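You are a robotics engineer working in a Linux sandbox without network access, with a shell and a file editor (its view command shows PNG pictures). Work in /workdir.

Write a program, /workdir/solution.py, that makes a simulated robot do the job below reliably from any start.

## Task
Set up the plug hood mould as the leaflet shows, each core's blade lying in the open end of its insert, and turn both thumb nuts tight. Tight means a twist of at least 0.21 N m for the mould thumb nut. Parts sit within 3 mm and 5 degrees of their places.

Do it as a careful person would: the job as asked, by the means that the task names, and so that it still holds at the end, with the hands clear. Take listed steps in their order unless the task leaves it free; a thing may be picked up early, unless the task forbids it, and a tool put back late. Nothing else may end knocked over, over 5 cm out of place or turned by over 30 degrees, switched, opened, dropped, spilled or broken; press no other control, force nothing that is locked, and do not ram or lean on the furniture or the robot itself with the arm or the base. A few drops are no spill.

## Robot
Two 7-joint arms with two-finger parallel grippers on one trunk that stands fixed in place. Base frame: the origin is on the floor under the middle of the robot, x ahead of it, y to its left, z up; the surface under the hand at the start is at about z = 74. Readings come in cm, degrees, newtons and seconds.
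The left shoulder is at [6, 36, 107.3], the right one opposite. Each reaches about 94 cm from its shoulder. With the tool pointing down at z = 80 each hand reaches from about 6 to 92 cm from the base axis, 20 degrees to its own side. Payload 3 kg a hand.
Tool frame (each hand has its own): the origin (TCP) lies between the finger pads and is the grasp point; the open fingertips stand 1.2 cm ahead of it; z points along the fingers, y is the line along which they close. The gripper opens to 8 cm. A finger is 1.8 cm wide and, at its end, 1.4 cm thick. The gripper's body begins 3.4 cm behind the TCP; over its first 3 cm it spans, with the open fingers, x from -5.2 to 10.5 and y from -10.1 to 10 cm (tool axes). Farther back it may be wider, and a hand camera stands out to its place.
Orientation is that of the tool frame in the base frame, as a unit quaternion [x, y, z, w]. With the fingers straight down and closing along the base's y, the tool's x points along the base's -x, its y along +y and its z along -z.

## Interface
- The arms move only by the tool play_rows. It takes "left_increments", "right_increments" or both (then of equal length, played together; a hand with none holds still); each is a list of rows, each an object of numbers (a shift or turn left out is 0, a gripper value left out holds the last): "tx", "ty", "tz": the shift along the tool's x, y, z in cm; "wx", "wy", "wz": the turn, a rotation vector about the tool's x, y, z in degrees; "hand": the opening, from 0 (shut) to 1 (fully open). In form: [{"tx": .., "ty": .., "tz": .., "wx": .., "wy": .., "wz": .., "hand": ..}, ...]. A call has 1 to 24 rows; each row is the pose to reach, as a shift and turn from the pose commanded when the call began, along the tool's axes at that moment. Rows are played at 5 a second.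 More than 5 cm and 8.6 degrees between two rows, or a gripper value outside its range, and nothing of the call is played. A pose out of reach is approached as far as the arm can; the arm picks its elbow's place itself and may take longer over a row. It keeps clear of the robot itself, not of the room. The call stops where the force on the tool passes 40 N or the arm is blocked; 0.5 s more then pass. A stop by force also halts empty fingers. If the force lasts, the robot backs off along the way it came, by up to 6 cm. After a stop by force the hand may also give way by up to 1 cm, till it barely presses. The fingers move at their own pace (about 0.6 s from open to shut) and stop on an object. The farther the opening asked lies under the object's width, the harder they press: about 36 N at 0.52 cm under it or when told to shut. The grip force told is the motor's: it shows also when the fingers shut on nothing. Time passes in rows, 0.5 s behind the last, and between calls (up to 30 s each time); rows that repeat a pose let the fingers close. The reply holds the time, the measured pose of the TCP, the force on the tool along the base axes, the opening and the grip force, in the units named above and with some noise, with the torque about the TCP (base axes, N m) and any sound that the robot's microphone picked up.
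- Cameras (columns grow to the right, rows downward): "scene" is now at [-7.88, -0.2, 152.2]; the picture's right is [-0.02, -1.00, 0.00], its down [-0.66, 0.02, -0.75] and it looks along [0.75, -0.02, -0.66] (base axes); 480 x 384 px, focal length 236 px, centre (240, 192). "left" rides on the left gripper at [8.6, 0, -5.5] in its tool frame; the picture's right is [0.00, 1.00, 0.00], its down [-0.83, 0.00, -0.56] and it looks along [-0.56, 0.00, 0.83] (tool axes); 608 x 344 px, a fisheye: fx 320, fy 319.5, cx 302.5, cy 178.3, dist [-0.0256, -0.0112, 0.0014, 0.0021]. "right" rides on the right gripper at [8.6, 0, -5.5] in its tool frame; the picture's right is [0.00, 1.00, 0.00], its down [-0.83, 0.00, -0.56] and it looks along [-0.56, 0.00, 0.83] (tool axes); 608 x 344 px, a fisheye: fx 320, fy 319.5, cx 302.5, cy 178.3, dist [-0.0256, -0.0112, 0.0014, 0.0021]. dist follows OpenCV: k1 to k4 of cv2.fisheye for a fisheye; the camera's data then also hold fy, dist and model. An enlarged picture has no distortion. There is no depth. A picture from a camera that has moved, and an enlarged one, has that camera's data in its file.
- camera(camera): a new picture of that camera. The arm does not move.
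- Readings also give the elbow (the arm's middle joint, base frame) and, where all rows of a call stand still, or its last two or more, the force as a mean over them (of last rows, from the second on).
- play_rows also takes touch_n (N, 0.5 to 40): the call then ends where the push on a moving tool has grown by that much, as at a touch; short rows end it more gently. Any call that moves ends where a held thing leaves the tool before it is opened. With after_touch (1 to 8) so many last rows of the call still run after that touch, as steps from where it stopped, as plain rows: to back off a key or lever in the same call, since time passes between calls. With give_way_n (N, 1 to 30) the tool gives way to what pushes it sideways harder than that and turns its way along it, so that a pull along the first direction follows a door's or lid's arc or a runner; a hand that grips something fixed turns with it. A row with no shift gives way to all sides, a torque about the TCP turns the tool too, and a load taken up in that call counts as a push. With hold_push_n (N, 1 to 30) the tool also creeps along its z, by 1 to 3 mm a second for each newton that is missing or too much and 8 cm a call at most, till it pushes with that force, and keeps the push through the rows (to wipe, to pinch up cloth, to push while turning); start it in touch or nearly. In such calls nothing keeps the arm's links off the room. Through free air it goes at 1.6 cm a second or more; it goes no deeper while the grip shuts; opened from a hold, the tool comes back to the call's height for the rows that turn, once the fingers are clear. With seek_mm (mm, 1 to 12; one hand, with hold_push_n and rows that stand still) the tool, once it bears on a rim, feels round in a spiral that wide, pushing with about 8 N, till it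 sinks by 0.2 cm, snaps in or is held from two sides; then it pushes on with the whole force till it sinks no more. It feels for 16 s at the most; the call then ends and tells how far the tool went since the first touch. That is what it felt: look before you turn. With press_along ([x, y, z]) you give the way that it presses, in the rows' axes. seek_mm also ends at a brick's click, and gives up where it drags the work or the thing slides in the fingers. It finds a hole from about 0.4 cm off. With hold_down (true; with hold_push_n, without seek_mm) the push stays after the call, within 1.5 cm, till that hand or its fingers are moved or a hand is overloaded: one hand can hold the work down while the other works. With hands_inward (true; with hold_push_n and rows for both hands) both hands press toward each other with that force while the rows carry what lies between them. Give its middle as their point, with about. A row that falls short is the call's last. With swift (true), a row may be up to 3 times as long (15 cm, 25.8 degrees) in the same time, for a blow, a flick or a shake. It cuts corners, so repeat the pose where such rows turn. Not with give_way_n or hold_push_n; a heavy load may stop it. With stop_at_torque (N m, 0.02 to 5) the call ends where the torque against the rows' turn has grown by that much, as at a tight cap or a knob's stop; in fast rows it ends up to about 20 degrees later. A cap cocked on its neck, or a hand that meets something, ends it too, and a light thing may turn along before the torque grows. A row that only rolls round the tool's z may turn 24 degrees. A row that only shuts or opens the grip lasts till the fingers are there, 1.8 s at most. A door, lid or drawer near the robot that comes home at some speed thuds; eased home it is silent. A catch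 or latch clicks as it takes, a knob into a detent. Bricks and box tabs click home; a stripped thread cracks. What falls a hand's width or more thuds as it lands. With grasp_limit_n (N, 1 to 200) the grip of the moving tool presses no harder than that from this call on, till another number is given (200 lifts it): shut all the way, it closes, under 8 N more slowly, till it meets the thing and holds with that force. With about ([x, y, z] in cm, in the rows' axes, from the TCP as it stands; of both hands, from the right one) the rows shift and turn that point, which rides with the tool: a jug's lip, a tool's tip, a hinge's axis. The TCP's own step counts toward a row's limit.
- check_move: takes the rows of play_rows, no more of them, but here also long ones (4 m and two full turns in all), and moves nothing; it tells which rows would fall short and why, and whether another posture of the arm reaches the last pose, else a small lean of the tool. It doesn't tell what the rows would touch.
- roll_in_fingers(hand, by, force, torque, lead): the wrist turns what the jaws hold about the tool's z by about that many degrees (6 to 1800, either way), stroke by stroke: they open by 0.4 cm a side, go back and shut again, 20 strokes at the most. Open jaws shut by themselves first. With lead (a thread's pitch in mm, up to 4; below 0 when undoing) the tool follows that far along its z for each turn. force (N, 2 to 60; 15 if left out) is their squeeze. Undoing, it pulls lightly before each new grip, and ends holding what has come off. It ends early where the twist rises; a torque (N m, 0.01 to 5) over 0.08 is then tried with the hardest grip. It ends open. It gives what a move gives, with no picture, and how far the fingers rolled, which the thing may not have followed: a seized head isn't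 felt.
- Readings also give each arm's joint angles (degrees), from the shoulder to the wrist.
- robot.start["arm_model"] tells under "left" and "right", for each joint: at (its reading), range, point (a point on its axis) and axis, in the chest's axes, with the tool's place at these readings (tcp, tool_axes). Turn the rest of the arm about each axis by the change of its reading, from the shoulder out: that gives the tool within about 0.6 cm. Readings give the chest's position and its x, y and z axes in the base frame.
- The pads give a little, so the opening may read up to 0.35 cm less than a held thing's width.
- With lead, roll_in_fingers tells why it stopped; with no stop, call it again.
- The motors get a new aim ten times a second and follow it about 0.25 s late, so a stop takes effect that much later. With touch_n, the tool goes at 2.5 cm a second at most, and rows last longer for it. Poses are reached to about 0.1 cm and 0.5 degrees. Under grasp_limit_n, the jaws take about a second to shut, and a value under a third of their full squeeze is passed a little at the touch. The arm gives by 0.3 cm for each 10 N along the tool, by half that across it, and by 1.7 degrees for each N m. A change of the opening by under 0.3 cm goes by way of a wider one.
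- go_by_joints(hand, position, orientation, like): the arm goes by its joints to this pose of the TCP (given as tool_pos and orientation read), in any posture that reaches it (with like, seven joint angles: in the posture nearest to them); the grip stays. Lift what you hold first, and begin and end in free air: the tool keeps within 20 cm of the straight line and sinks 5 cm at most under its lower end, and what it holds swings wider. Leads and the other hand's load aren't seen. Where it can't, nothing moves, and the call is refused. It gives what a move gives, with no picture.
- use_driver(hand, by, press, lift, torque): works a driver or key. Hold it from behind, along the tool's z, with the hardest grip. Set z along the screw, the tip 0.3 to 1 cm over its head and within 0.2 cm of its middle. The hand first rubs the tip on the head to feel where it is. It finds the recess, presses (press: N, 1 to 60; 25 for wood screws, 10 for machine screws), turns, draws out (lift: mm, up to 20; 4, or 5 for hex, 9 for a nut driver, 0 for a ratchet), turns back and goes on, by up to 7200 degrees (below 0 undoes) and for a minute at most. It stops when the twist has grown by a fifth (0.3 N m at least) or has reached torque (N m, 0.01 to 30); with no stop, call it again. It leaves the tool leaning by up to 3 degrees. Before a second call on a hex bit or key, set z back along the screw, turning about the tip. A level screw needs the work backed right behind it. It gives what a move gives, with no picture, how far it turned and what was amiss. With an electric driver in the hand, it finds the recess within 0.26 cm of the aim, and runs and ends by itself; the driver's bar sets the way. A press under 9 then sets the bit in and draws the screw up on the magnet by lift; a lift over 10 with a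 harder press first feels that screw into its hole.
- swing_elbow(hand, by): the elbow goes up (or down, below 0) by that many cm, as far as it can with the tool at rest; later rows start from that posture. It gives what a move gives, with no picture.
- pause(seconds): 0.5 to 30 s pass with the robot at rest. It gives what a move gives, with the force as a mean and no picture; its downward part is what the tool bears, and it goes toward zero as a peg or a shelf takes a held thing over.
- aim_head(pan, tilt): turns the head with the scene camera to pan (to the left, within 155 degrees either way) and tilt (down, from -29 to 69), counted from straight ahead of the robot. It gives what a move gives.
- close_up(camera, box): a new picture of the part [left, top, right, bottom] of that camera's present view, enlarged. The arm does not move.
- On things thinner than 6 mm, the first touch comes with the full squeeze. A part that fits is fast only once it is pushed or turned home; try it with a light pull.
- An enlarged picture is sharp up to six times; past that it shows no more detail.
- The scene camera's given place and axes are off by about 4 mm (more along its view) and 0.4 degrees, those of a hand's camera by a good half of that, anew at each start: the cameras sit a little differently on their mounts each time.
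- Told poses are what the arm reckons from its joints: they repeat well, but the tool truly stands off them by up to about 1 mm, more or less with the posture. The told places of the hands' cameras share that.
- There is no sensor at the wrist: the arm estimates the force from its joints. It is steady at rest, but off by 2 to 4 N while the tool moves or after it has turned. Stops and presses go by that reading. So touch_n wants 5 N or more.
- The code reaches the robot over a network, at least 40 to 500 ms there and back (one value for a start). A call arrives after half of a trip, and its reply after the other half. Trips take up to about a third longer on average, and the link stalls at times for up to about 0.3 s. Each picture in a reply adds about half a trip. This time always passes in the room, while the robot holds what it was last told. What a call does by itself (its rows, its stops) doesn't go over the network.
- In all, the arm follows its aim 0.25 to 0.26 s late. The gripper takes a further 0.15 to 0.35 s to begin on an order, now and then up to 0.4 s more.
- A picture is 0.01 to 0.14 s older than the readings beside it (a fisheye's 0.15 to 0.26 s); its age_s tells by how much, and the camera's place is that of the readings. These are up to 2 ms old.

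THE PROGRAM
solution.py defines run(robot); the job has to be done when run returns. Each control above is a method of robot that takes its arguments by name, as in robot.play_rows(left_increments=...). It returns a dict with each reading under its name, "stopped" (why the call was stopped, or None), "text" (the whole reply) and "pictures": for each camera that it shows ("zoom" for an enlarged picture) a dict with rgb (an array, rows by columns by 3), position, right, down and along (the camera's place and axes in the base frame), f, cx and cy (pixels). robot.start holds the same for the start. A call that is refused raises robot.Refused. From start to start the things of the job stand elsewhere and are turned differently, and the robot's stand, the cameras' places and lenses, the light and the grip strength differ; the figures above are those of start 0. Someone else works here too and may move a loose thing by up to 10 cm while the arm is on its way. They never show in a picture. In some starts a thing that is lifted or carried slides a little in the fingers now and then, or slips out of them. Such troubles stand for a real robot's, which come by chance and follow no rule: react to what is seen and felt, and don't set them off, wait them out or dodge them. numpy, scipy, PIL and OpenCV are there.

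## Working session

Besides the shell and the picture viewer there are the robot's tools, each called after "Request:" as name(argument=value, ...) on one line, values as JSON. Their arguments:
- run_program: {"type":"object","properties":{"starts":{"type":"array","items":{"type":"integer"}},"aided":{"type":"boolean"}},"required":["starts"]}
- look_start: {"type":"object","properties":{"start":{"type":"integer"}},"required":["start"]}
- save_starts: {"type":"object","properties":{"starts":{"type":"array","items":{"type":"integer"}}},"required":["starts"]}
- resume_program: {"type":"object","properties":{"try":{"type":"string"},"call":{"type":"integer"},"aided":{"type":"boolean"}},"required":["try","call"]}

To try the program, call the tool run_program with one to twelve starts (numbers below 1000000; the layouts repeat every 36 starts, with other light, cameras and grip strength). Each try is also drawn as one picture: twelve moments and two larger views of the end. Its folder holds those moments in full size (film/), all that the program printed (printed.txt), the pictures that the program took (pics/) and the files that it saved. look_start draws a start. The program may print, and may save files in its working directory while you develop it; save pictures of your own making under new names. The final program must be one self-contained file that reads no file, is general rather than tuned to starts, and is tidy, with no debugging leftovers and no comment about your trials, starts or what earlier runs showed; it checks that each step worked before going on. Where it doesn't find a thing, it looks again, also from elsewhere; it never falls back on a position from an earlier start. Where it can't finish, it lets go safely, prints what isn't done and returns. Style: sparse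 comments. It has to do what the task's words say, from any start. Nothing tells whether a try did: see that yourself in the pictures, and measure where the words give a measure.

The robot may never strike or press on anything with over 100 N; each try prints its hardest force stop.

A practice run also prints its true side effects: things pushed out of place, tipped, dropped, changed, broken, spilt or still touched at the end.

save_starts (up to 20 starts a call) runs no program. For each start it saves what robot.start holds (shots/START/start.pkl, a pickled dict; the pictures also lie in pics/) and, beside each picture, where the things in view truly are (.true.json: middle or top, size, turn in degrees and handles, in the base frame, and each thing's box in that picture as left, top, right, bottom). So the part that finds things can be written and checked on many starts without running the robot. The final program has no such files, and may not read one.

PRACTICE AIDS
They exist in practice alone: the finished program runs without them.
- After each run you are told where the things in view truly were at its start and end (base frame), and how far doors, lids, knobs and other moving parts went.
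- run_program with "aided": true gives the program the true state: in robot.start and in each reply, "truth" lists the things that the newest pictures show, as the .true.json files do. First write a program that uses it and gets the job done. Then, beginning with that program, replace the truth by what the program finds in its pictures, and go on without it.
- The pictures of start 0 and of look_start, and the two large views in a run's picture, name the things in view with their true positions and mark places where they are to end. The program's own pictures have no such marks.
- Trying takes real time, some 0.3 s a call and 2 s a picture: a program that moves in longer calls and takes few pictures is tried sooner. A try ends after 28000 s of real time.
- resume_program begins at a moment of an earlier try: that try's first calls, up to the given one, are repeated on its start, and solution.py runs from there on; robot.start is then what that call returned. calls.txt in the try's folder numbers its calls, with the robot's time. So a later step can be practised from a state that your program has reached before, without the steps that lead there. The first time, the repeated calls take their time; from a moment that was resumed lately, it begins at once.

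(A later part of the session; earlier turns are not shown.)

```bash
cd /workdir && cat src/g_job.py
```

```text
# ---------------------------------------------------------------- looking round

LOOKALIKES = {"brass insert": "copper insert", "copper insert": "brass insert", "wide core": "slim core",
              "slim core": "wide core", "thumb nut": "sprue bush", "sprue bush": "thumb nut"}


def flattened(thing, level):
    return Thing(thing.kind, shift(*thing.pose[:2, 3], level) @ turn("z", heading(thing.pose)), thing.score)


class Scout(Bench):
    """Moves the hands about and finds the things."""

    def __init__(self, robot):
        super().__init__([Arm(robot, "left"), Arm(robot, "right")])
        self.robot, self.head_mend, self.bound_for = robot, None, None
        self.load = None  # the held part, posed in the tool's frame
        self.inspected, self.decoys = [], []

    def travel(self, arm, goal, opening=None):
        if self.active not in (None, arm):
            self.park()
        self.active, self.bound_for = arm, goal
        near = np.vstack([fingers(arm.opening)[::3], fingers(opening or arm.opening)[1::3]])
        if self.load:
            near = np.vstack([near, carry(self.load.pose, np.vstack([self.load.shape.corners, self.load.shape.points]))])
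        stopped = arm.play(self.route(arm, goal, near) + [goal] * 2, opening)
        distance, angle = separation(arm.pose, goal)
        if stopped or distance > 1 or angle > 5:
            raise Setback(stopped or "the arm fell short")
        arm.raise_elbow()

    def park(self):
        arm = self.active
        if not arm:
            return
        try:
            self.travel(arm, arm.home)
        except Setback:
            arm.feel(shift(z=max(arm.home[2, 3] - arm.pose[2, 3], 0)) @ arm.pose, 0.5, 15)
        if separation(arm.pose, arm.home)[0] > 3 or abs(arm.joints[2]) > 0.8:
            arm.unwind()
        self.active = None

    def overview(self):
        lens = self.robot.start["pictures"]["scene"]
        size = np.array(lens["rgb"].shape[1::-1]) * lens["f"] / 1060
        middles = grid([0, -0.95, 0.95], [-0.46, 0.47]) * size + (lens["cx"], lens["cy"])
        boxes = [np.r_[at - size / 2, at + size / 2].tolist() for at in middles]
        return stitch([self.robot.close_up(camera="scene", box=box)["pictures"]["zoom"] for box in boxes])

    def begin(self):
        """Finds the bolster, calibrates the three cameras on it, and then finds the parts."""
        self.park()
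        for arm in self.arms:
            arm.play(between(arm.pose, arm.home, 4))
        self.robot.aim_head(pan=(0, 12, -12)[len(self.setbacks) % 3], tilt=46)
        picture = self.overview()
        view, ahead = View(picture), np.array([66, 0, self.level])
        sighting = (find_fixture(view, "bolster", range(-30, 31, 2), ahead, (24, 36), rise=0.5)
                    or find_fixture(view, "bolster", range(0, 360, 2), ahead, (36, 60), rise=0.5))
        if not sighting:
            raise Setback("the bolster is not in sight")
        self.bolster = flattened(sighting, self.level)
        self.map_fixtures(view)
        places = {arm: self.calibrate_hand(arm) for arm in self.arms[::-1]}
        middle = np.mean(list(places.values()), axis=0)
        for arm, place in places.items():
            arm.offset = arm.offset + middle - place
        self.level, self.bolster = middle[2], Thing("bolster", shift(*middle) @ turn("z", heading(self.bolster.pose)))
        self.head_mend, _ = calibrate([view], [sighting], self.bolster, [0.4, 0.4, 0.6] + [0.007] * 3, [0.03] * 3 + [1e-3] * 3)
        self.survey(picture)

    def calibrate_hand(self, arm):
        """Learns how the hand's camera truly sits by looking at the bolster from all round. Gives where that is."""
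        views, sightings = [], []
        for yaw, pitch, distance in ((-50, 0, 19), (0, 0, 18), (60, -15, 21), (120, 25, 17)):
            middle = carry(self.bolster.pose, (0, 2 * arm.sign, SLAB_TOP))
            self.travel(arm, arm.facing(middle, distance, -arm.sign * yaw, pitch), 8)
            view = arm.look(middle, 14)
            sighting = find_fixture(view, "bolster", heading(self.bolster.pose) + np.arange(-2, 3), self.bolster.pose[:3, 3],
                                    (2.5, 2.5), rise=0.3, lean=0.005)
            if sighting:
                views.append(view)
                sightings.append(sighting)
                self.bolster = flattened(sighting, self.level)
        if len(views) < 3:
            raise Setback(f"the {arm.side} hand's camera does not make out the bolster")
        arm.mend, bolster = calibrate(views, sightings, self.bolster, [0.25] * 3 + [0.005] * 3, [1, 1, 0.07, 1e-3, 1e-3, 0.05])
        self.bolster = flattened(bolster, self.level)
        return bolster.pose[:3, 3]

    def map_fixtures(self, view):
        self.fixtures = find_leaflets(view, self.bolster)
        for kind, most, least in (("rack", 18, 0.33), ("pin block", 90, 0.42), ("bush block", 45, 0.45)):
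            found = find_fixture(view, kind, heading(self.bolster.pose) + np.arange(-most, most + 1, 3),
                                 carry(self.bolster.pose, (8, -5, 0)), (24, 48), self.standing, least)
            self.fixtures += [found] if found else []

    def follow_bolster(self, view):
        stayed = settle([view], self.bolster, self.seated)
        guesses = scan(view, "bolster", attitudes_of("bolster"), self.bolster.pose[:3, 3], (12, 12))
        best = best_of([stayed] + [settle([view], guess, reaches=COARSE) for guess in best_of(guesses, 4)], 1)[0]
        distance, angle = separation(best.pose, self.bolster.pose)
        if best.score > 0.3 and (distance > 0.25 or angle > 1):
            self.bolster = flattened(best, self.level)

    def guesses(self, view, kind, rests, centre, half, known, anywhere=False):
        """Where a part may be on the bench or, if anywhere, also on top of the other things or in its seat."""
        surfaces = [(centre, half)]
        for thing in known if anywhere else ():
            if thing.kind in DECKS:
                surfaces.append((np.r_[thing.middle[:2], thing.low[2] + DECKS[thing.kind]], (thing.high - thing.low)[:2] / 2))
        found = [thing for at, extent in surfaces for thing in candidates(view, kind, rests, at, extent, known)]
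        found += [settle([view], self.due, known)] if anywhere else []
        if anywhere and kind != "top plate" and view.scale(centre) > 15:
            for spot in carry(self.bolster.pose, grid([0], [-8, 0, 8], [SLAB_TOP + 1.2])):
                found += tumbled(view, kind, spot, 4.5, known)
        return [thing for thing in discounted(view, found, known) if (convincing(thing) or not self.perched(thing))
                and all(np.linalg.norm(thing.middle - decoy) > 1.2 for decoy in self.decoys)
                and any(np.hypot(*(thing.middle - arm.pivots[0])[:2]) < 92 for arm in self.arms)]

    def survey(self, picture, fallen=None):
        """Lists the loose parts. One kind of them may have fallen and lie anyhow."""
        view = View(picture, self.head_mend)
        self.follow_bolster(view)
        self.map_fixtures(view)
        checks = [(thing, settle([view], thing, self.standing)) for thing in self.loose if thing in self.inspected]
        self.loose = [thing for thing, seen in checks if seen.score > 0.4 and separation(thing.pose, seen.pose)[0] < 0.5]
        wanted = Counter(PARTS) - Counter(thing.kind for thing in self.done + self.loose)
        centre, found = carry(self.bolster.pose, (-2, 0, 0)), []
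        for kind in wanted:
            rests = RESTS[kind][:None if kind == fallen else 2 if kind in ("guide pin", "sprue bush") else 1]
            found += self.guesses(view, kind, rests, centre, (36, 42), self.standing + self.loose, kind == fallen)
        self.loose += choose(found, wanted, view.eye)
        note("survey", self.fixtures, view=view, things=self.loose + self.standing)

    def search(self, kind, near):
        """Looks the bench over with the hands' cameras, from the point near outward."""
        spots = carry(self.bolster.pose, grid([-20, -2, 14], [-26, -9, 9, 27], [0]))
        for spot in [np.r_[near[:2], self.level]] + sorted(spots, key=lambda at: np.linalg.norm(at - near)):
            arm = self.arms[int(spot[1] < 0)]
            for pose in (arm.facing(spot, distance, 0, pitch) for distance in (23, 30) for pitch in (25, 10, -5)):
                joints = arm.posture(pose)
                if joints is not None and (self.room(pose, fingers(8), arm.links(joints), self.standing) > 0.9 * ROOMY).all():
                    self.travel(arm, pose, 8)
                    view, known = arm.look(spot, 15), self.standing + self.loose + arm.jaws
                    found = choose(self.guesses(view, kind, RESTS[kind], spot, (12, 12), known, True), PARTS, view.eye, 0.4)[:1]
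                    self.loose += found
                    if found:
                        return True
                    break
        return False

    def inspect(self, arm, thing):
        """Takes a close look at a loose part and notes how it lies."""
        self.loose.remove(thing)
        view = arm.look(thing.middle, min(thing.shape.radius + 3.5, 11))
        blockers, askew = self.standing + arm.jaws, self.perched(thing)
        spots = [np.r_[thing.middle[:2], level] for level in (self.level, thing.low[2])[:1 + askew]]
        bulky = self.fixtures + self.seated + [other for other in self.loose if other.kind in DECKS]
        found = [settle([view], guess, blockers, rise=0.05)
                 for kind in {thing.kind, LOOKALIKES.get(thing.kind, thing.kind)} for rest in RESTS[kind] for spot in spots
                 for guess in clear_of(bulky + [self.bolster] * (spot is spots[0]),
                                       sweep_around(view, kind, attitudes_of(kind, rest), spot, 3, 0.15, 4), 2)]
        found += [settle([view], guess, blockers, rise=0.05) for guess in reversals(found)]
        found.append(settle([view], thing, blockers, (0.15, 0.1, 0.08), 0.05))
        if askew:
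            found += [settle([view], guess, blockers, rise=0.15, lean=0.1) for guess in best_of(found, 3) + [thing]]
        if thing.kind != "top plate" and (askew or best_of(found, 1)[0].score < 0.55):
            found += tumbled(view, thing.kind, thing.middle, 3.5, blockers + self.loose)
        found = discounted(view, found, blockers + [other for other in self.loose if other.kind in DECKS])
        for pin in found if thing.kind == "guide pin" else ():
            if pin.tilt > 10:
                pin.score = pin_score(view, pin, blockers)
            if (np.linalg.norm(pin.middle - thing.middle) < 0.6 and abs(pin.tilt - thing.tilt) < 10
                    and abs(pin.pose[:3, 2] @ thing.pose[:3, 2]) > 0.98):
                pin.score += 0.12  # it mirrors the mat and is faint, but two views agree
        seen = choose([guess for guess in found if convincing(guess)], PARTS, view.eye, 0.45)
        wanted = [other for other in seen if other.kind == thing.kind][:1]
        for new in seen[:1] + wanted:
            self.loose = [other for other in self.loose if not overlap(other, new)] + [new]
            self.inspected.append(new)
        if not wanted:
            self.decoys.append(thing.middle)
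            raise Setback(f"the {thing.kind} is not where it was seen")
        return wanted[0]

    def regard_load(self, arm, view, blockers, spins=()):
        """Notes how the part sits in the fingers, where it may have slid, or spun as they closed."""
        kind, tool = self.load.kind, arm.pose

        def fitted(pose, spread):
            def moved(x):
                return tool @ about(UP * PAD, twist(x)) @ inverse(tool) @ pose

            x = adjust(lambda x: [(view, SHAPES[kind], inverse(view.pose) @ moved(x), blockers)], spread, (0.3, 0.2, 0.12, 0.07))
            return Thing(kind, moved(x), support(view, Thing(kind, moved(x)), blockers)[0])

        stayed = fitted(tool @ self.load.pose, [0.08, 0.08, 0.06, 0.008, 0.01, 0.008])
        turned = [tool @ about(UP * PAD, turn("y", angle)) @ self.load.pose for angle in range(-30, 31, 3)]
        turned += [about(carry(tool, UP * PAD), turn("z", angle)) @ tool @ self.load.pose for angle in spins]
        slides = grid(np.arange(-9, 10) * 0.1, [0], np.arange(-9, 10) * 0.1) @ tool[:3, :3].T
        guesses = best_of([guess for pose in turned for guess in sweep(view, kind, [pose], slides, 0.1)], 4) + [stayed]
        slid = best_of([fitted(guess.pose, [0.3, 0.08, 0.3, 0.01, 0.04, 0.01]) for guess in guesses], 1)[0]
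        doubt = angle_between(slid.pose[:3, 2], stayed.pose[:3, 2]) / 250
        best = slid if slid.score - doubt > max(1.15 * stayed.score + 0.04, 0.48) else stayed
        note("load", inverse(tool) @ stayed.pose @ inverse(self.load.pose), stayed.score, "slid" + "!" * (best is slid),
             inverse(tool) @ slid.pose @ inverse(self.load.pose), slid.score, best, view=view, things=[best])
        if best.score > 0.3:
            self.load = Thing(kind, inverse(tool) @ best.pose)
        return best.score

    def locate_mould(self, view, seat, blockers):
        """The pose of the bolster as the picture shows it round the seat, or None."""
        mould = [self.bolster] + self.seated
        base = mould.pop(-1 if seat.kind == "sprue bush" else 0)
        spot, blockers = carry(self.bolster.pose @ seat.pose, UP * seat.depth), mould + blockers

        def score(x):
            return support(view, Thing(base.kind, about(spot, twist(x)) @ base.pose), blockers)[0]

        def fitted(start):
            return adjust(lambda x: [(view, base.shape, inverse(view.pose) @ about(spot, twist(x)) @ base.pose, blockers)],
                          [0.2, 0.2, 0.06, 0.002, 0.002, 0.006], (0.35, 0.25, 0.15, 0.1, 0.07), start)

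        x, slides = fitted(np.zeros(6)), np.arange(-7, 8) * 0.1
        if score(x) < 0.62:
            x = max(x, fitted(max(grid(slides, slides, [0], [0], [0], [0]), key=score)), key=score)
        note("aim", twist(x), np.array([score(x), 1]), view=view, things=[blockers[-1], Thing(base.kind, about(spot, twist(x)) @ base.pose)])
        return about(spot, twist(x * (1, 1, 1, 0, 0, 1))) @ self.bolster.pose if score(x) > 0.38 else None

    def aim(self, arm, seat):
        """Looks at the held part and its seat together. Gives the pose of the bolster as this hand sees it."""
        def part():
            return Thing(seat.kind, arm.pose @ self.load.pose) if self.load else self.due

        view = arm.look(carry(part().pose, (0, 0, 0.3)), 7)
        if self.load and self.regard_load(arm, view, [self.bolster] + self.seated + arm.jaws) < 0.3:
            raise Setback(f"the {seat.kind} sits badly in the fingers")
        mould = self.locate_mould(view, seat, arm.jaws + [part()])
        if mould is None:
            raise Setback("the bolster is not where it was seen")
        return mould

    def view_seat(self, arm, seat):
        """Looks at a part that was let go in its seat. Gives whether it sits there, and the part as seen, if at all."""
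        expected, blockers = self.due, [self.bolster] + self.seated + arm.jaws
        view = arm.look(expected.middle, min(expected.shape.radius + 3, 11))
        mould = self.locate_mould(view, seat, arm.jaws + [expected])
        if mould is not None:
            expected = Thing(seat.kind, mould @ seat.pose)
        there = settle([view], expected, blockers, (0.2, 0.12, 0.08))
        astray = [settle([view], Thing(seat.kind, shift(z=rise) @ expected.pose), blockers, rise=0.1, lean=0.05) for rise in (0.5, 1)]
        astray = [thing for thing in astray if np.linalg.norm(np.cross(thing.middle - there.middle, unit(there.middle - view.eye))) > 0.2]
        astray += [settle([view], thing, blockers) for thing in reversals([there])]
        best = max([there] + astray, key=lambda thing: thing.score * (1.15 if thing is there else 1))
        note("seat", there, there.middle - expected.middle, astray, view=view, things=[best])
        if best.score < 0.25:
            return False, None
        return best is there and np.linalg.norm(there.middle - expected.middle) < min(0.27, there.score - 0.33), best
```

```bash
cd /workdir && cat src/h_run.py
```

```text
# ---------------------------------------------------------------- the job

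STROKE, TIGHT_TORQUE = 285, 0.3
NUT_TOOL = shift(z=2.05) @ DOWN  # high enough for the fingertips to pass over the guide pin
TAPS = [radius * turn("z", angle)[:2, 0] for radius, step in ((0, 360), (0.13, 60), (0.25, 30)) for angle in range(0, 360, step)]
EMPTY, MOST_SETBACKS = 0.15, 24


class Job(Scout):
    def __init__(self, robot):
        super().__init__(robot)
        self.move, self.lost_at = None, None
        self.nut = None  # a nut that is on its stud but not tight yet: the arm, its final pose, and how far it has to go

    def hover_over(self, arm, move):
        """A pose above the grip from which to look, shifted aside where things are close."""
        joints, others = arm.posture(move.pick), self.others(move.thing)

        def ease(offset):
            room = self.room(shift(*offset) @ move.pick, fingers(5), arm.links(joints) + offset, others)
            return (room / ROOMY).min() - 0.1 * np.hypot(*offset[:2]) + arm.reaches(shift(*offset) @ move.pick)

        offsets = grid([0, -1, 1], [0, -1, 1], [HOVER])
        return shift(*offsets[0] if joints is None else max(offsets, key=ease)) @ move.pick

    def approach(self, things, planner):
        """Brings a hand over the easiest of the things. Gives the move to make with it, or None."""
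        for looks in range(5):
            move = min(filter(None, map(planner, things)), key=lambda option: option.cost, default=None)
            if not move:
                return None
            distance, angle = separation(move.arm.pose, shift(z=HOVER) @ move.pick)
            if not looks or distance > 2.5 or angle > 17:
                self.travel(move.arm, self.hover_over(move.arm, move), max(move.opening, 5))
                if looks < 3:
                    things = [self.inspect(move.arm, move.thing)]
                    continue
            return move

    def next_move(self, seat):
        things = [thing for thing in self.loose if thing.kind == seat.kind]
        if not things:
            raise Setback(f"no {seat.kind} is in sight")
        things = [thing for thing in things if self.perched(thing) and self.bolster.gap(thing.middle[None], 5) < 5] or things
        move = self.approach(things, lambda thing: self.plan(thing, seat))
        if not move:
            neighbours = [other for other in self.loose if any(0 < np.linalg.norm(other.middle - thing.middle) - 1
                                                               < thing.shape.radius + 5 for thing in things)]
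            move = self.approach(neighbours, lambda thing: self.relocation(thing, alike(thing.kind, thing.pose)[0]))
        if not move:
            self.decoys += [thing.middle for thing in things]
            self.inspected = [thing for thing in self.inspected if thing not in things]
            raise Setback(f"no {seat.kind} is within reach")
        return move

    def check_grip(self):
        hold = self.move.hold
        if not EMPTY < self.move.arm.opening < hold.width + 0.3 + 3 * abs(hold.slant[1, 2]):
            raise Setback(f"the {self.move.thing.kind} is not in the fingers")

    def pick(self, move):
        arm, thing, self.move = move.arm, move.thing, move
        above = self.hover_over(arm, move)
        arm.play(between(arm.pose, above, 1) + [above] * 3, move.opening)
        for height, stride in ((3, 0.5), (0, 0.5), (0, 0.2)):
            if height or separation(arm.pose, move.pick)[0] > 0.25:
                arm.feel(shift(z=height) @ move.pick, stride, 8)
        if separation(arm.pose, move.pick)[0] > 0.25:
            raise Setback(f"the fingers met something on the way to the {thing.kind}")
        arm.glide(move.pick)
        self.loose.remove(thing)
        if move.way == "rake":
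            return
        arm.set_opening(0)
        self.check_grip()
        off = untwist(inverse(arm.pose) @ move.pick) * (1, 0, 1, 0, 1, 0)
        self.load = Thing(thing.kind, twist(off) @ inverse(move.hold.pose))
        if move.way != "drag":
            arm.glide(shift(z=3) @ arm.pose, 1)
            self.check_grip()

    def let_go(self, arm, opening):
        arm.set_opening(opening)
        self.load = None
        arm.glide(shift(z=HOVER) @ arm.pose, 0.8)

    def set_down(self, arm, target, release):
        self.travel(arm, shift(z=1.5) @ target @ inverse(self.load.pose))
        spins = range(-45, 46, 3) if "core" in self.load.kind else ()
        self.regard_load(arm, arm.look(carry(arm.pose, self.load.middle), 7), arm.jaws, spins)
        goal = target @ inverse(self.load.pose)
        arm.glide(shift(z=0.8) @ goal, 0.5)
        arm.lower(shift(z=0.1) @ goal, 0.05)
        self.loose.append(Thing(self.load.kind, target))
        self.inspected.append(self.loose[-1])
        self.let_go(arm, release)

    def draw_near(self, move):
        move.arm.feel(shift(*move.target[:2, 3] - move.thing.pose[:2, 3], 0.05) @ move.arm.pose, 0.5, 15)
        slide = move.arm.pose[:2, 3] - move.pick[:2, 3]
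        self.loose.append(Thing(move.thing.kind, shift(*slide) @ move.thing.pose))
        if move.way == "rake":
            move.arm.glide(shift(*-0.4 * unit(slide)) @ move.arm.pose)
        self.let_go(move.arm, move.release)

    def insert(self, move, seat):
        """Lowers the held part into its seat. Gives the seat's pose as this hand sees it and how far short it stopped."""
        arm, place = move.arm, inverse(self.bolster.pose) @ move.target
        home, entered = {"top plate": (0.2, 0.3), "thumb nut": (1, 1.6)}.get(seat.kind, (0.12, 0.4))
        self.travel(arm, shift(z=seat.depth + 1.1) @ move.target @ inverse(self.load.pose))
        for taps in (1, 1, 7, len(TAPS)):
            target = self.aim(arm, seat) @ place
            goal = target @ inverse(self.load.pose)
            distance, angle = separation(goal, move.target @ move.hold.pose)
            if (distance > 0.4 or angle > 3) and not self.effort(arm, goal, Thing(seat.kind, target), [move.release], self.others(None))[1]:
                raise Setback(f"the {seat.kind} has slid in the fingers")
            for tap in TAPS[:taps] if separation(arm.pose, goal)[1] < 2.5 else ():
                arm.glide(shift(*tap, seat.depth + 0.3) @ goal, 0.4)
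                short = arm.lower(shift(*tap) @ goal, home)
                self.check_grip()
                note("short", arm.pose[:3, 3] - goal[:3, 3], tap)
                if short < entered:
                    return shift(*tap) @ target, short
                arm.glide(shift(z=seat.depth + 0.4 - short) @ arm.pose, 0.4)
            arm.glide(shift(z=seat.depth + 0.9) @ goal, 0.5)
        raise Setback(f"the {seat.kind} does not go in")

    def install(self, seat):
        move = self.next_move(seat)
        self.pick(move)
        if move.way == "seat":
            target, short = self.insert(move, seat)
            if seat.kind == "thumb nut":
                self.nut, self.load = (move.arm, target, short), None
                return
            self.let_go(move.arm, move.release)
            seated, seen = self.view_seat(move.arm, seat)
            if not seated:
                self.loose += [seen] if seen else []
                self.inspected.append(seen)
                raise Setback(f"the {seat.kind} does not sit in its place")
            self.tick_off(seat)
        elif move.way == "shift":
            self.set_down(move.arm, move.target, move.release)
        else:
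            self.draw_near(move)
        self.shifts += move.way != "seat"
        if self.shifts > 5:
            raise Setback(f"no good grip on the {seat.kind} is found")

    def tighten(self, seat):
        """Runs the nut down in long strokes, then turns it until the wrist feels it tight."""
        arm, target, short = self.nut

        def tool(rise):
            return shift(*target[:3, 3] + UP * max(rise, 0)) @ turn("z", heading(arm.pose @ DOWN)) @ NUT_TOOL

        def stroke(degrees, rise, stride):
            arm.roll(arm.roll_to_middle() - degrees / 2, 4)
            arm.glide(tool(rise))
            arm.set_opening(0)
            if arm.opening < 2:
                self.nut = None
                raise Setback("the thumb nut is not on its stud")
            arm.roll(degrees, 0, stride)

        if separation(arm.pose, tool(short))[0] > 2:
            target = self.due.pose
            self.travel(arm, tool(HOVER), 5)
            target = self.aim(arm, seat) @ seat.pose
            arm.glide(tool(3))
            for _ in range(2):
                arm.feel(tool(short), 0.4)
            if separation(arm.pose, tool(short))[0] > 0.3:
                raise Setback("the fingers met something on the way to the thumb nut")
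        for done in range(int(short / (THREAD_PITCH * STROKE / 360))):
            self.nut = arm, target, short - (done + 1) * THREAD_PITCH * STROKE / 360
            stroke(STROKE, self.nut[2] - 0.1, 20)
        for _ in range(6):
            arm.roll(arm.roll_to_middle(), 4)
            arm.glide(tool(0))
            if arm.turn_until(TIGHT_TORQUE):
                break
        else:
            raise Setback("the thumb nut does not get tight")
        stroke(70, 0, 10)
        self.let_go(arm, 4.2)
        if not self.view_seat(arm, seat)[0]:
            self.nut = arm, target, 0.3
            raise Setback("the thumb nut is not down on the plate")
        self.nut = None
        self.tick_off(seat)

    def tick_off(self, seat):
        self.done.append(seat)
        self.setbacks, self.shifts, self.decoys = [], 0, []

    def free_hand(self):
        """Puts down whatever the working hand holds and takes the hand away."""
        arm = self.active
        if not arm:
            return
        arm.rest()
        if self.load and arm.opening < EMPTY:
            self.load, self.lost_at = None, arm.pose[:3, 3]
        if not self.load and arm.opening > EMPTY and arm.squeeze > 5:
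            arm.set_opening(arm.opening + 1)
        if arm.pose[2, 3] < self.level + 9:
            arm.feel(shift(z=3.5) @ arm.pose, 0.5, 20)
        if self.load:
            held, hold = Thing(self.load.kind, arm.pose @ self.load.pose), self.move.hold._replace(pose=inverse(self.load.pose))
            targets = self.free_poses(held, self.move.target)
            _, target, release = min((self.landing(arm, held, one, arm.pose, targets) for one in (hold, self.move.hold)),
                                     key=lambda option: option[0])
            if target is None:
                raise Setback(f"there is nowhere to put the {held.kind} down")
            self.set_down(arm, target, release)
        self.park()

    def recover(self, seat):
        """Looks the bench over again, with the hands' cameras too where a part is missing or doubtful."""
        earlier_loss = self.lost_at
        self.free_hand()
        self.survey(self.overview(), None if self.nut else seat.kind)
        guesses = [thing for thing in self.loose if thing.kind == seat.kind]
        doubtful = [thing for thing in guesses if thing not in self.inspected and (thing.score < 0.48 or len(self.decoys) > 1)]
        missing = sum(other.kind == seat.kind for other in SEATS[len(self.done):]) > len(guesses) - len(doubtful)
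        if missing and not self.nut and (len(self.setbacks) % 2 or not guesses or self.lost_at is not earlier_loss):
            self.loose = [thing for thing in self.loose if thing not in doubtful]
            if not self.search(seat.kind, self.bolster.middle if self.lost_at is None else self.lost_at):
                self.loose += doubtful
                if not guesses or len(self.setbacks) % 9 == 0:
                    self.decoys = []  # one of them may have been the part after all

    def work(self):
        troubled = False
        while len(self.done) < len(SEATS) and len(self.setbacks) < MOST_SETBACKS:
            seat = SEATS[len(self.done)]
            try:
                if self.head_mend is None:
                    self.begin()
                elif troubled:
                    self.recover(seat)
                elif self.nut:
                    self.tighten(seat)
                else:
                    self.install(seat)
                troubled = False
            except (Setback, self.robot.Refused) as trouble:
                print(f"Setback with the {seat.kind}: {trouble}")
                self.setbacks.append((self.active, self.bound_for))
                troubled = True

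    def finish(self):
        for _ in range(3):
            try:
                self.free_hand()
            except (Setback, self.robot.Refused) as trouble:
                print(f"Setback while clearing the hands: {trouble}")
        left = [seat.kind for seat in SEATS[len(self.done):]]
        print("Not done: " + ", ".join(left) if left else "The mould is set up and both thumb nuts are tight.")


def run(robot):
    job = Job(robot)
    try:
        job.work()
    finally:
        job.finish()
```

```bash
cd /workdir && cat src/d_find.py && cat src/c_vision.py
```

```text
# ---------------------------------------------------------------- searching

COARSE = (0.5, 0.35, 0.25, 0.15, 0.1)


def best_of(things, count):
    return sorted(things, key=lambda thing: -thing.score)[:count]


def scan(view, kind, attitudes, centre, half, step=0.25):
    """Likely places within a rectangle on a level surface."""
    cell = min(24 * step, max(half))
    cells = grid(*[(np.arange(np.ceil(h / cell)) - (np.ceil(h / cell) - 1) / 2) * 2 * cell for h in half], [0])
    found = [thing for at in cells for thing in sweep_around(view, kind, attitudes, centre + at, cell, step, 3)]
    return [thing for thing in found if (np.abs(thing.middle - centre)[:2] < np.add(half, 0.3)).all()]


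def find_fixture(view, kind, yaws, centre, half, known=(), least=0.33, **freedom):
    attitudes = [turn("z", yaw) for yaw in yaws]
    rough = clear_of(known, best_of(scan(view, kind, attitudes, centre, half, 0.5), 30), 3)
    nearer = [thing for r in rough for thing in sweep_around(view, kind, attitudes, r.pose[:3, 3], 2.5, count=2)]
    found = best_of([settle([view], thing, reaches=COARSE, **freedom) for thing in best_of(nearer, 4)], 1)
    return found[0] if found and found[0].score > least else None


def find_leaflets(view, bolster):
    """The leaflets are the white sheets that lean back behind the work."""
    white = cv2.morphologyEx(view.rgb.min(2), cv2.MORPH_CLOSE, np.ones((5, 5)))
    white /= np.percentile(white, 97)
    slope, across, up = turn("y", 30), np.linspace(-20, 20, 14), np.linspace(0.5, 12, 7)
    inside = carry(slope, np.vstack([grid([0], across, [0.35]), grid([0], [-20.65, 20.65], up)]))
    outside = np.vstack([grid([-0.5], across, [0]), carry(slope, grid([0], [-21.35, 21.35], up))])
    places = grid(np.arange(12, 42, 0.4), np.arange(-75, 40, 0.4), [0])
    inner, outer = (sample(white, view.project(carry(bolster.pose, places[:, None] + p))) for p in (inside, outside))
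    contrast, found = np.clip((inner - outer) / 0.15, -1, 1).mean(1) * np.median(inner, axis=1), []
    while contrast.max() > 0.36 and len(found) < 2:
        place = places[contrast.argmax()]
        found.append(settle([view], Thing("leaflet", bolster.pose @ shift(*place)), reaches=(1.2, 0.8) + COARSE))
        contrast[np.abs(places[:, 1] - place[1]) < 42] = 0
    return found


def overlap(a, b):
    if np.linalg.norm(a.middle - b.middle) > a.shape.radius + b.shape.radius:
        return False
    return any(one.gap(carry(other.pose, np.vstack([other.shape.points, other.shape.skin])), 0) < -0.25
               for one, other in ((a, b), (b, a)))


def clear_of(known, things, count=None):
    return list(itertools.islice((thing for thing in things if not any(overlap(thing, other) for other in known)), count))


def reversals(things):
    """An insert or a pin has much the same outline both ways round."""
    things = [thing for thing in things if thing.score > 0.25]
    return ([Thing(t.kind, about(t.middle, turn("z", 180)) @ t.pose) for t in things if "insert" in t.kind]
            + [Thing(t.kind, t.pose @ about(t.shape.middle, turn("x", 180))) for t in things if t.kind == "guide pin"])


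def pin_score(view, pin, known):
    """Two edges of something else go on beyond the pin's ends, and lack the sheen of a lying pin between them."""
    echo = max(support(view, Thing(pin.kind, pin.pose @ shift(z=z)), known)[0] for z in (-3, 3))
    across = np.cross(pin.pose[:3, 2], unit(pin.middle - view.eye))
    patch = view.project(pin.middle + grid(np.linspace(-0.33, 0.33, 7), np.linspace(-1.2, 1.2, 9)) @ (unit(across), pin.pose[:3, 2]))
    sheen = np.ptp(np.median(sample(view.tone, patch.reshape(7, 9, 2)).mean(2), axis=1)) / max(np.linalg.norm(across), 0.65)
    return (pin.score + 0.1 - 0.7 * echo) * (0.6 + 0.4 * ramp(sheen, 0.6, 1.5) if 45 < pin.tilt < 135 else 1)


def candidates(view, kind, rests, centre, half, known, count=8):
    """Fitted guesses for a part on a level surface, clear of the known things."""
    found = []
    for rest in rests:
        rough = best_of(scan(view, kind, attitudes_of(kind, rest), centre, half), 60)
        for thing in rough:
            thing.score *= colour_match(view, thing)
        found += [settle([view], thing, known) for thing in clear_of(known, best_of(rough, 60), count)]
    found += [settle([view], thing, known) for thing in reversals(found)]
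    for pin in found if kind == "guide pin" else ():
        pin.score = pin_score(view, pin, known)
    return found


def tumbled(view, kind, centre, span, known):
    """Fitted guesses for a part that leans on something, at any angle, near the centre."""
    attitudes = []
    for tilt in range(15, 180, 15):
        spins = [0] if kind in ROUND else np.linspace(0, 360, 4 * round(5 * np.sin(np.radians(tilt))), endpoint=False)
        attitudes += [turn("z", yaw) @ turn("y", tilt) @ turn("z", spin) @ shift(*-SHAPES[kind].middle)
                      for yaw in range(0, 360, 15) for spin in spins]
    rough = [thing for first in range(5) for thing in sweep_around(view, kind, attitudes[first::5], centre, span, 0.3, 8)]
    for thing in rough:
        thing.score *= colour_match(view, thing)
    found = [settle([view], thing, known, COARSE, 0.5, 0.15) for thing in best_of(discounted(view, rough, known), 16)]
    flips = [Thing(kind, thing.pose @ about(thing.shape.middle, turn(axis, 180))) for thing in best_of(found, 4) for axis in "xyz"]
    found += [settle([view], thing, known, rise=0.3, lean=0.1) for thing in flips]
    return [thing for thing in clear_of([other for other in known if other.kind != "bolster"], found)
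            if abs(thing.middle[2] - centre[2]) < 2 and any(other.gap(carry(thing.pose, thing.shape.corners), 1) < 0.5 for other in known)]


def discounted(view, things, known):
    """Lowers the scores of guesses by what they owe to the edges of known things."""
    def marks(thing):
        others = [other for other in known if other is not thing and in_line(view.eye, thing, other)]
        _, pixels, normals, lengths, _ = traced(view, thing.shape, inverse(view.pose) @ thing.pose, others)
        return np.c_[pixels, 5 * normals[:, 0] ** 2 - 5 * normals[:, 1] ** 2, 10 * normals.prod(1)], lengths

    taken = KDTree(np.vstack([marks(other)[0] for other in known]))
    for thing in things:
        mine, lengths = marks(thing)
        owed = lengths @ (taken.query(mine)[0] < 1 + 0.16 * view.scale(thing.middle))
        thing.score, thing.evidence = thing.score - 0.5 * owed / (lengths.sum() + 0.4), thing.evidence - 0.5 * owed
    return things


def convincing(thing):
    return thing.evidence > (5 if thing.kind != "guide pin" else 2.4 if thing.tilt > 10 else 1.2)


def choose(found, wanted, eye, least=0.3):
    """The most plausible of the guesses: none in another's place, and no more of a kind than are wanted."""
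    def clash(a, b):
        alike = abs(a.shape.radius - b.shape.radius) < 3
        return overlap(a, b) or alike and np.linalg.norm(np.cross(a.middle - b.middle, unit(a.middle - eye))) < 0.9

    chosen = []
    for thing in sorted(found, key=lambda t: -t.evidence * t.score * (1 if t.tilt < 10 else 0.7)):
        if (thing.score > least and thing.evidence > 1 and sum(other.kind == thing.kind for other in chosen) < wanted[thing.kind]
                and not any(clash(thing, other) for other in chosen)):
            chosen.append(thing)
    return chosen


def calibrate(views, sightings, bolster, mount_spread, bolster_spread):
    """The error of a camera's mount and the bolster's pose, from views and where each of them put the bolster."""
    spread, corners = np.r_[mount_spread, bolster_spread], bolster.shape.corners[:8]

    def model(x):
        return [(view, bolster.shape, inverse(view.told @ twist(x[:6])) @ bolster.pose @ twist(x[6:]), ()) for view in views]

    def misfit(x):
        return np.concatenate([(view.pixels(carry(seen, corners)) - view.project(carry(sighting.pose, corners))).ravel()
                               for (view, _, seen, _), sighting in zip(model(x), sightings)] + [3 * x / spread])

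    x = adjust(model, spread, (0.25, 0.15, 0.1, 0.07), least_squares(misfit, np.zeros(12), x_scale=spread).x)
    return twist(x[:6]), Thing("bolster", bolster.pose @ twist(x[6:]))


# ---------------------------------------------------------------- seeing

def told_pose(picture):
    u, _, vt = np.linalg.svd(np.stack([picture["right"], picture["down"], picture["along"]], 1))
    pose = shift(*picture["position"])
    pose[:3, :3] = u @ vt
    return pose


class View:
    """An undistorted picture. mend turns the camera's told pose into its true one."""

    def __init__(self, picture, mend=np.eye(4)):
        self.rgb = np.asarray(picture["rgb"], np.float32)
        self.tone = cv2.GaussianBlur(np.sqrt(self.rgb + 6), (0, 0), 0.8)
        self.size = np.array(self.rgb.shape[1::-1])
        self.focal, self.centre = picture["f"], np.array([picture["cx"], picture["cy"]]) - 0.5
        self.told = told_pose(picture)
        self.pose = self.told @ mend
        self.reliefs = {}

    @property
    def eye(self):
        return self.pose[:3, 3]

    def pixels(self, local):
        return self.centre + self.focal * local[..., :2] / np.maximum(local[..., 2:], 0.5)

    def project(self, points):
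        return self.pixels(carry(inverse(self.pose), points))

    def contains(self, pixels, border=3):
        return ((pixels > border) & (pixels < self.size - 1 - border)).all(-1)

    def scale(self, point):
        return self.focal / max((point - self.eye) @ self.pose[:3, 2], 3)

    def relief(self, shrink):
        """For each of eight directions, how plain an edge of that direction is near each pixel."""
        if shrink not in self.reliefs:
            tone = self.tone[:self.size[1] // shrink * shrink, :self.size[0] // shrink * shrink]
            tone = cv2.resize(tone, None, fx=1 / shrink, fy=1 / shrink, interpolation=cv2.INTER_AREA)
            gx, gy = cv2.Sobel(tone, -1, 1, 0) / 8, cv2.Sobel(tone, -1, 0, 1) / 8
            xx, xy, yy = (gx * gx).sum(2), (gx * gy).sum(2), (gy * gy).sum(2)
            strength, direction = (xx + yy) / (xx + yy + 0.07), np.arctan2(2 * xy, xx - yy)
            maps = []
            for k in range(8):
                fitting = (255 * strength * np.maximum(np.cos(direction - k * np.pi / 4), 0) ** 2).astype(np.uint8)
                near = cv2.dilate(fitting, np.ones((3, 3), np.uint8))
                maps.append(np.maximum(near, cv2.dilate(near, np.ones((3, 3), np.uint8)) // 2))
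                maps[-1][[0, -1]] = maps[-1][:, [0, -1]] = 50
            self.reliefs[shrink] = np.stack(maps)
        return self.reliefs[shrink]

    def slopes(self, pixels, normals, reach):
        """The edge strength along each normal, at half-pixel steps within reach."""
        steps = np.arange(-np.ceil(reach) - 1, np.ceil(reach) + 1.01, 0.5)
        profile = 0
        for side in (-1.5, 0, 1.5):
            at = (pixels + side * normals[:, ::-1] * (1, -1))[:, None] + steps[:, None] * normals[:, None]
            profile = profile + sample(self.tone, at) / 3
        return steps[1:-1], np.linalg.norm(profile[:, 2:] - profile[:, :-2], axis=2)

    def edges(self, pixels, normals, reach):
        """The offset and strength of the likeliest edge along each normal."""
        steps, slope = self.slopes(pixels, normals, reach)
        inner = slope[:, 1:-1]
        peaks = np.where((inner >= slope[:, 2:]) & (inner > slope[:, :-2]), inner / (1 + inner / 2), 0)
        rows, best = np.arange(len(slope)), (peaks * np.exp(-(steps[1:-1] / reach) ** 2)).argmax(1)
        a, b, c = (slope[rows, best + k] for k in range(3))
        between = np.clip(0.25 * (a - c) / np.minimum(a - 2 * b + c, -1e-6), -0.5, 0.5)
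        return steps[best + 1] + between, np.where(peaks[rows, best] > 0, b, 0)


def sample(image, at):
    return cv2.remap(image, at.astype(np.float32), None, cv2.INTER_LINEAR, borderMode=cv2.BORDER_REPLICATE)


def stitch(pictures):
    """One picture from overlapping enlargements by a camera at rest, their exposures evened out."""
    focal, (height, width) = pictures[0]["f"], pictures[0]["rgb"].shape[:2]
    starts = np.array([(-p["cx"] / p["f"], -p["cy"] / p["f"]) for p in pictures]) * focal
    corner = starts.min(0)
    size = (starts.max(0) - corner + (width, height)).astype(int)
    total, weight = np.zeros((size[1], size[0], 3), np.float32), np.zeros((size[1], size[0]), np.float32)
    fade = np.outer(*[np.minimum(np.minimum(np.arange(n), np.arange(n)[::-1]) + 0.1, 16) for n in (height, width)])
    for picture, start in zip(pictures, starts):
        warp = np.c_[np.eye(2) * focal / picture["f"], start - corner]
        tile = cv2.warpAffine(np.asarray(picture["rgb"], np.float32), warp, tuple(size), flags=cv2.INTER_CUBIC,
                              borderMode=cv2.BORDER_REPLICATE)
        share = cv2.warpAffine(fade.astype(np.float32), warp, tuple(size))
        both = (share > 1) & (weight > 1)
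        if both.any():
            tile *= (total[both] / weight[both, None]).mean(0) / tile[both].mean(0)
        total += tile * share[..., None]
        weight += share
    return dict(pictures[0], rgb=np.maximum(total / (weight[..., None] + 1e-6), 0), cx=-corner[0], cy=-corner[1])


def traced(view, shape, seen, blockers=()):
    """The visible edges of a shape whose pose in the camera frame is seen: points, pixels, normals, lengths, fine."""
    points, tangents, fine = shape.outline(inverse(seen)[:3, 3])
    pixels = view.pixels(carry(seen, points))
    keep = view.contains(pixels) & (carry(seen, points)[:, 2] > 2)
    placed = carry(view.pose @ seen, points)
    for thing in blockers:
        keep[keep] = ~thing.hides(placed[keep], view.eye, max(2.2 * seen[2, 3] / view.focal, 0.05))
    points, tangents, pixels = points[keep], tangents[keep], pixels[keep]
    along = (view.pixels(carry(seen, points + 0.01 * tangents)) - pixels) / 0.01
    lengths = shape.spacing * np.linalg.norm(along, axis=1) * carry(seen, points)[:, 2] / view.focal
    return points, pixels, unit(along)[:, ::-1] * (1, -1), lengths, fine[keep]


def adjust(model, spread, reaches, start=None):
    """Fits edges. model(x) lists (view, shape, pose in the camera frame, blockers); spread is how far x may stray."""
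    spread = np.asarray(spread, float)
    x = np.zeros(len(spread)) if start is None else np.array(start, float)
    for reach in reaches:
        matches = []
        for view, shape, seen, blockers in model(x):
            points, pixels, normals, _, _ = traced(view, shape, seen, blockers)
            if len(points) < 5:
                matches.append(None)
                continue
            scale = view.focal / carry(seen, points)[:, 2].mean()
            span = max(reach * scale, 1.5)
            offset, strength = view.edges(pixels, normals, span)
            trust = np.clip((strength - 0.1) / 0.3, 0, 1) / (1 + (offset / (0.4 * span)) ** 2)
            weight = np.sqrt(trust * min(1, 3 * shape.radius / len(points))) / np.hypot(0.3, 0.015 * scale)
            matches.append((points, pixels + offset[:, None] * normals, normals * weight[:, None]))

        def misfit(y):
            return np.concatenate([((view.pixels(carry(seen, m[0])) - m[1]) * m[2]).sum(1)
                                   for (view, _, seen, _), m in zip(model(y), matches) if m] + [y / spread])

        now = misfit(x)
        slopes = np.stack([(misfit(x + 1e-4 * e) - now) / 1e-4 for e in np.eye(len(x))], 1)
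        x = x - np.linalg.lstsq(slopes, now, rcond=None)[0]
    return x


def support(view, thing, blockers=()):
    """The share of the thing's outline that the picture shows, and the length of edges that the thing explains."""
    _, pixels, normals, lengths, fine = traced(view, thing.shape, inverse(view.pose) @ thing.pose, blockers)
    if len(pixels) < 12:
        return np.zeros(2)
    slack = max(0.9, 0.06 * view.scale(thing.middle))
    offset, strength = view.edges(pixels, normals, 1.5 * slack)
    at, along = pixels + offset[:, None] * normals, normals[:, ::-1] * (1, -1)
    across = np.linalg.norm(sample(view.tone, (at + along)[None]) - sample(view.tone, (at - along)[None]), axis=2)[0] / 2
    shown = strength ** 2 / (strength ** 2 + 0.04 + 8 * across ** 2) * np.exp(-0.5 * (offset / slack) ** 2)
    weight = np.where(fine, 0.3, 1.0) * lengths
    return np.array([shown @ weight / (weight.sum() + 0.4), (shown - 0.22) @ lengths])


def colour(view, thing):
    """The thing's hue, its saturation, and its brightness against the surroundings."""
    rgb = np.median(sample(view.rgb, view.project(carry(thing.pose, thing.shape.skin))[None])[0], axis=0)
    a = np.linspace(0, 2 * np.pi, 24, endpoint=False)
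    around = sample(view.rgb, view.project(thing.middle + 3.5 * np.c_[np.cos(a), np.sin(a), 0 * a])[None])[0]
    hue, saturation, value = cv2.cvtColor(rgb[None, None].astype(np.float32), cv2.COLOR_RGB2HSV)[0, 0]
    return hue, saturation, value / (np.median(around.max(1)) + 1)


def ramp(value, bad, good):
    return float(np.clip((value - bad) / (good - bad), 0, 1))


def colour_match(view, thing):
    if thing.kind not in PARTS:
        return 1.0
    hue, saturation, brightness = colour(view, thing)
    if thing.kind in ("brass insert", "thumb nut"):
        return 0.4 + 0.6 * ramp(hue, 24, 31) * ramp(hue, 80, 65) * ramp(saturation + 0.3 * ramp(hue, 42, 48), 0.52, 0.64)
    if thing.kind == "copper insert":
        return 0.4 + 0.6 * ramp(hue, 33, 27) * ramp(saturation, 0.35, 0.55)
    black = thing.kind in ("slim core", "sprue bush")
    fit = ramp(brightness, 0.85, 0.5) if black else ramp(brightness, 0.25, 0.5) * ramp(saturation, 0.7, 0.56)
    return 1 - (1 - fit) * (0.6 if view.scale(thing.middle) < 22 else 0.15)  # from close by, the shape tells more


def sweep(view, kind, poses, moves, step, count=1):
    """Tries every pose with every shift, step apart. Gives the few best as things."""
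    shape = SHAPES[kind]
    middle = carry(poses[len(poses) // 2], shape.middle) - UP * max(shape.middle[2] - 2.2, 0)
    shrink = max(1, int(round(view.scale(middle) * step / 2.6)))
    maps = view.relief(shrink)
    _, height, width = maps.shape
    moves = moves[view.contains(view.project(middle + moves))]
    if not len(moves):
        return []
    slides = np.round((view.project(middle + moves) - view.project(middle)) / shrink).astype(np.int32)
    best, which = np.zeros(len(slides)), np.zeros(len(slides), int)
    for i, pose in enumerate(poses):
        seen = inverse(view.pose) @ pose
        points, tangents = shape.sketch(inverse(seen)[:3, 3])
        pixels = view.pixels(carry(seen, points))
        along = view.pixels(carry(seen, points + 0.01 * tangents)) - pixels
        layer = np.round(np.arctan2(-along[:, 0], along[:, 1]) * 8 / np.pi).astype(np.int32) % 8
        u, v = np.round((pixels + 0.5) / shrink - 0.5).astype(np.int32).T
        index = np.clip(v[:, None] + slides[:, 1], 0, height - 1) * width + np.clip(u[:, None] + slides[:, 0], 0, width - 1)
        score = maps.take(index + (layer * height * width)[:, None]).sum(0, dtype=np.int32) / (255 * max(len(u), 1))
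        which[score > best] = i
        best = np.maximum(best, score)
    found = []
    while len(found) < count and best.max() > 0:
        i = best.argmax()
        found.append(Thing(kind, shift(*moves[i]) @ poses[which[i]], best[i]))
        best[np.linalg.norm(moves - moves[i], axis=1) < 0.8] = 0
    return found


def sweep_around(view, kind, attitudes, centre, span, step=0.25, count=1):
    ticks = np.arange(-round(span / step), round(span / step) + 1) * step
    return sweep(view, kind, [shift(*centre) @ attitude for attitude in attitudes], grid(ticks, ticks, [0]), step, count)


def attitudes_of(kind, rest=("x", 0)):
    base = turn(*rest)
    if kind in ROUND and abs(base[2, 2]) > 0.99:
        yaws = [0]
    elif kind in ("top plate", "bolster"):
        yaws = np.arange(-90, 90, 2)
    elif kind in RESTS:
        yaws = np.arange(0, 360, 7.5)
    else:
        yaws = np.arange(-6, 7, 2)
    return [resting(kind, turn("z", yaw) @ base) for yaw in yaws]


def settle(views, thing, blockers=(), reaches=(0.35, 0.2, 0.12, 0.08), rise=0.02, lean=0.002):
    """Refines the pose of a thing at rest and scores it."""
    middle = thing.middle

    def moved(x):
        return about(middle, twist(x)) @ thing.pose

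    blockers = [b for b in blockers if any(in_line(view.eye, thing, b) for view in views)]
    x = adjust(lambda x: [(view, thing.shape, inverse(view.pose) @ moved(x), blockers) for view in views],
               [0.5, 0.5, rise, lean, lean, 0.15], reaches)
    result = Thing(thing.kind, moved(x))
    result.score, result.evidence = np.mean([support(v, result, blockers) * colour_match(v, result) for v in views], 0)
    return result


def in_line(eye, thing, other):
    """Whether other may hide some of thing."""
    way = thing.middle - eye
    t = np.clip((other.middle - eye) @ way / (way @ way), 0, 1)
    return np.linalg.norm(eye + t * way - other.middle) < thing.shape.radius + other.shape.radius
```

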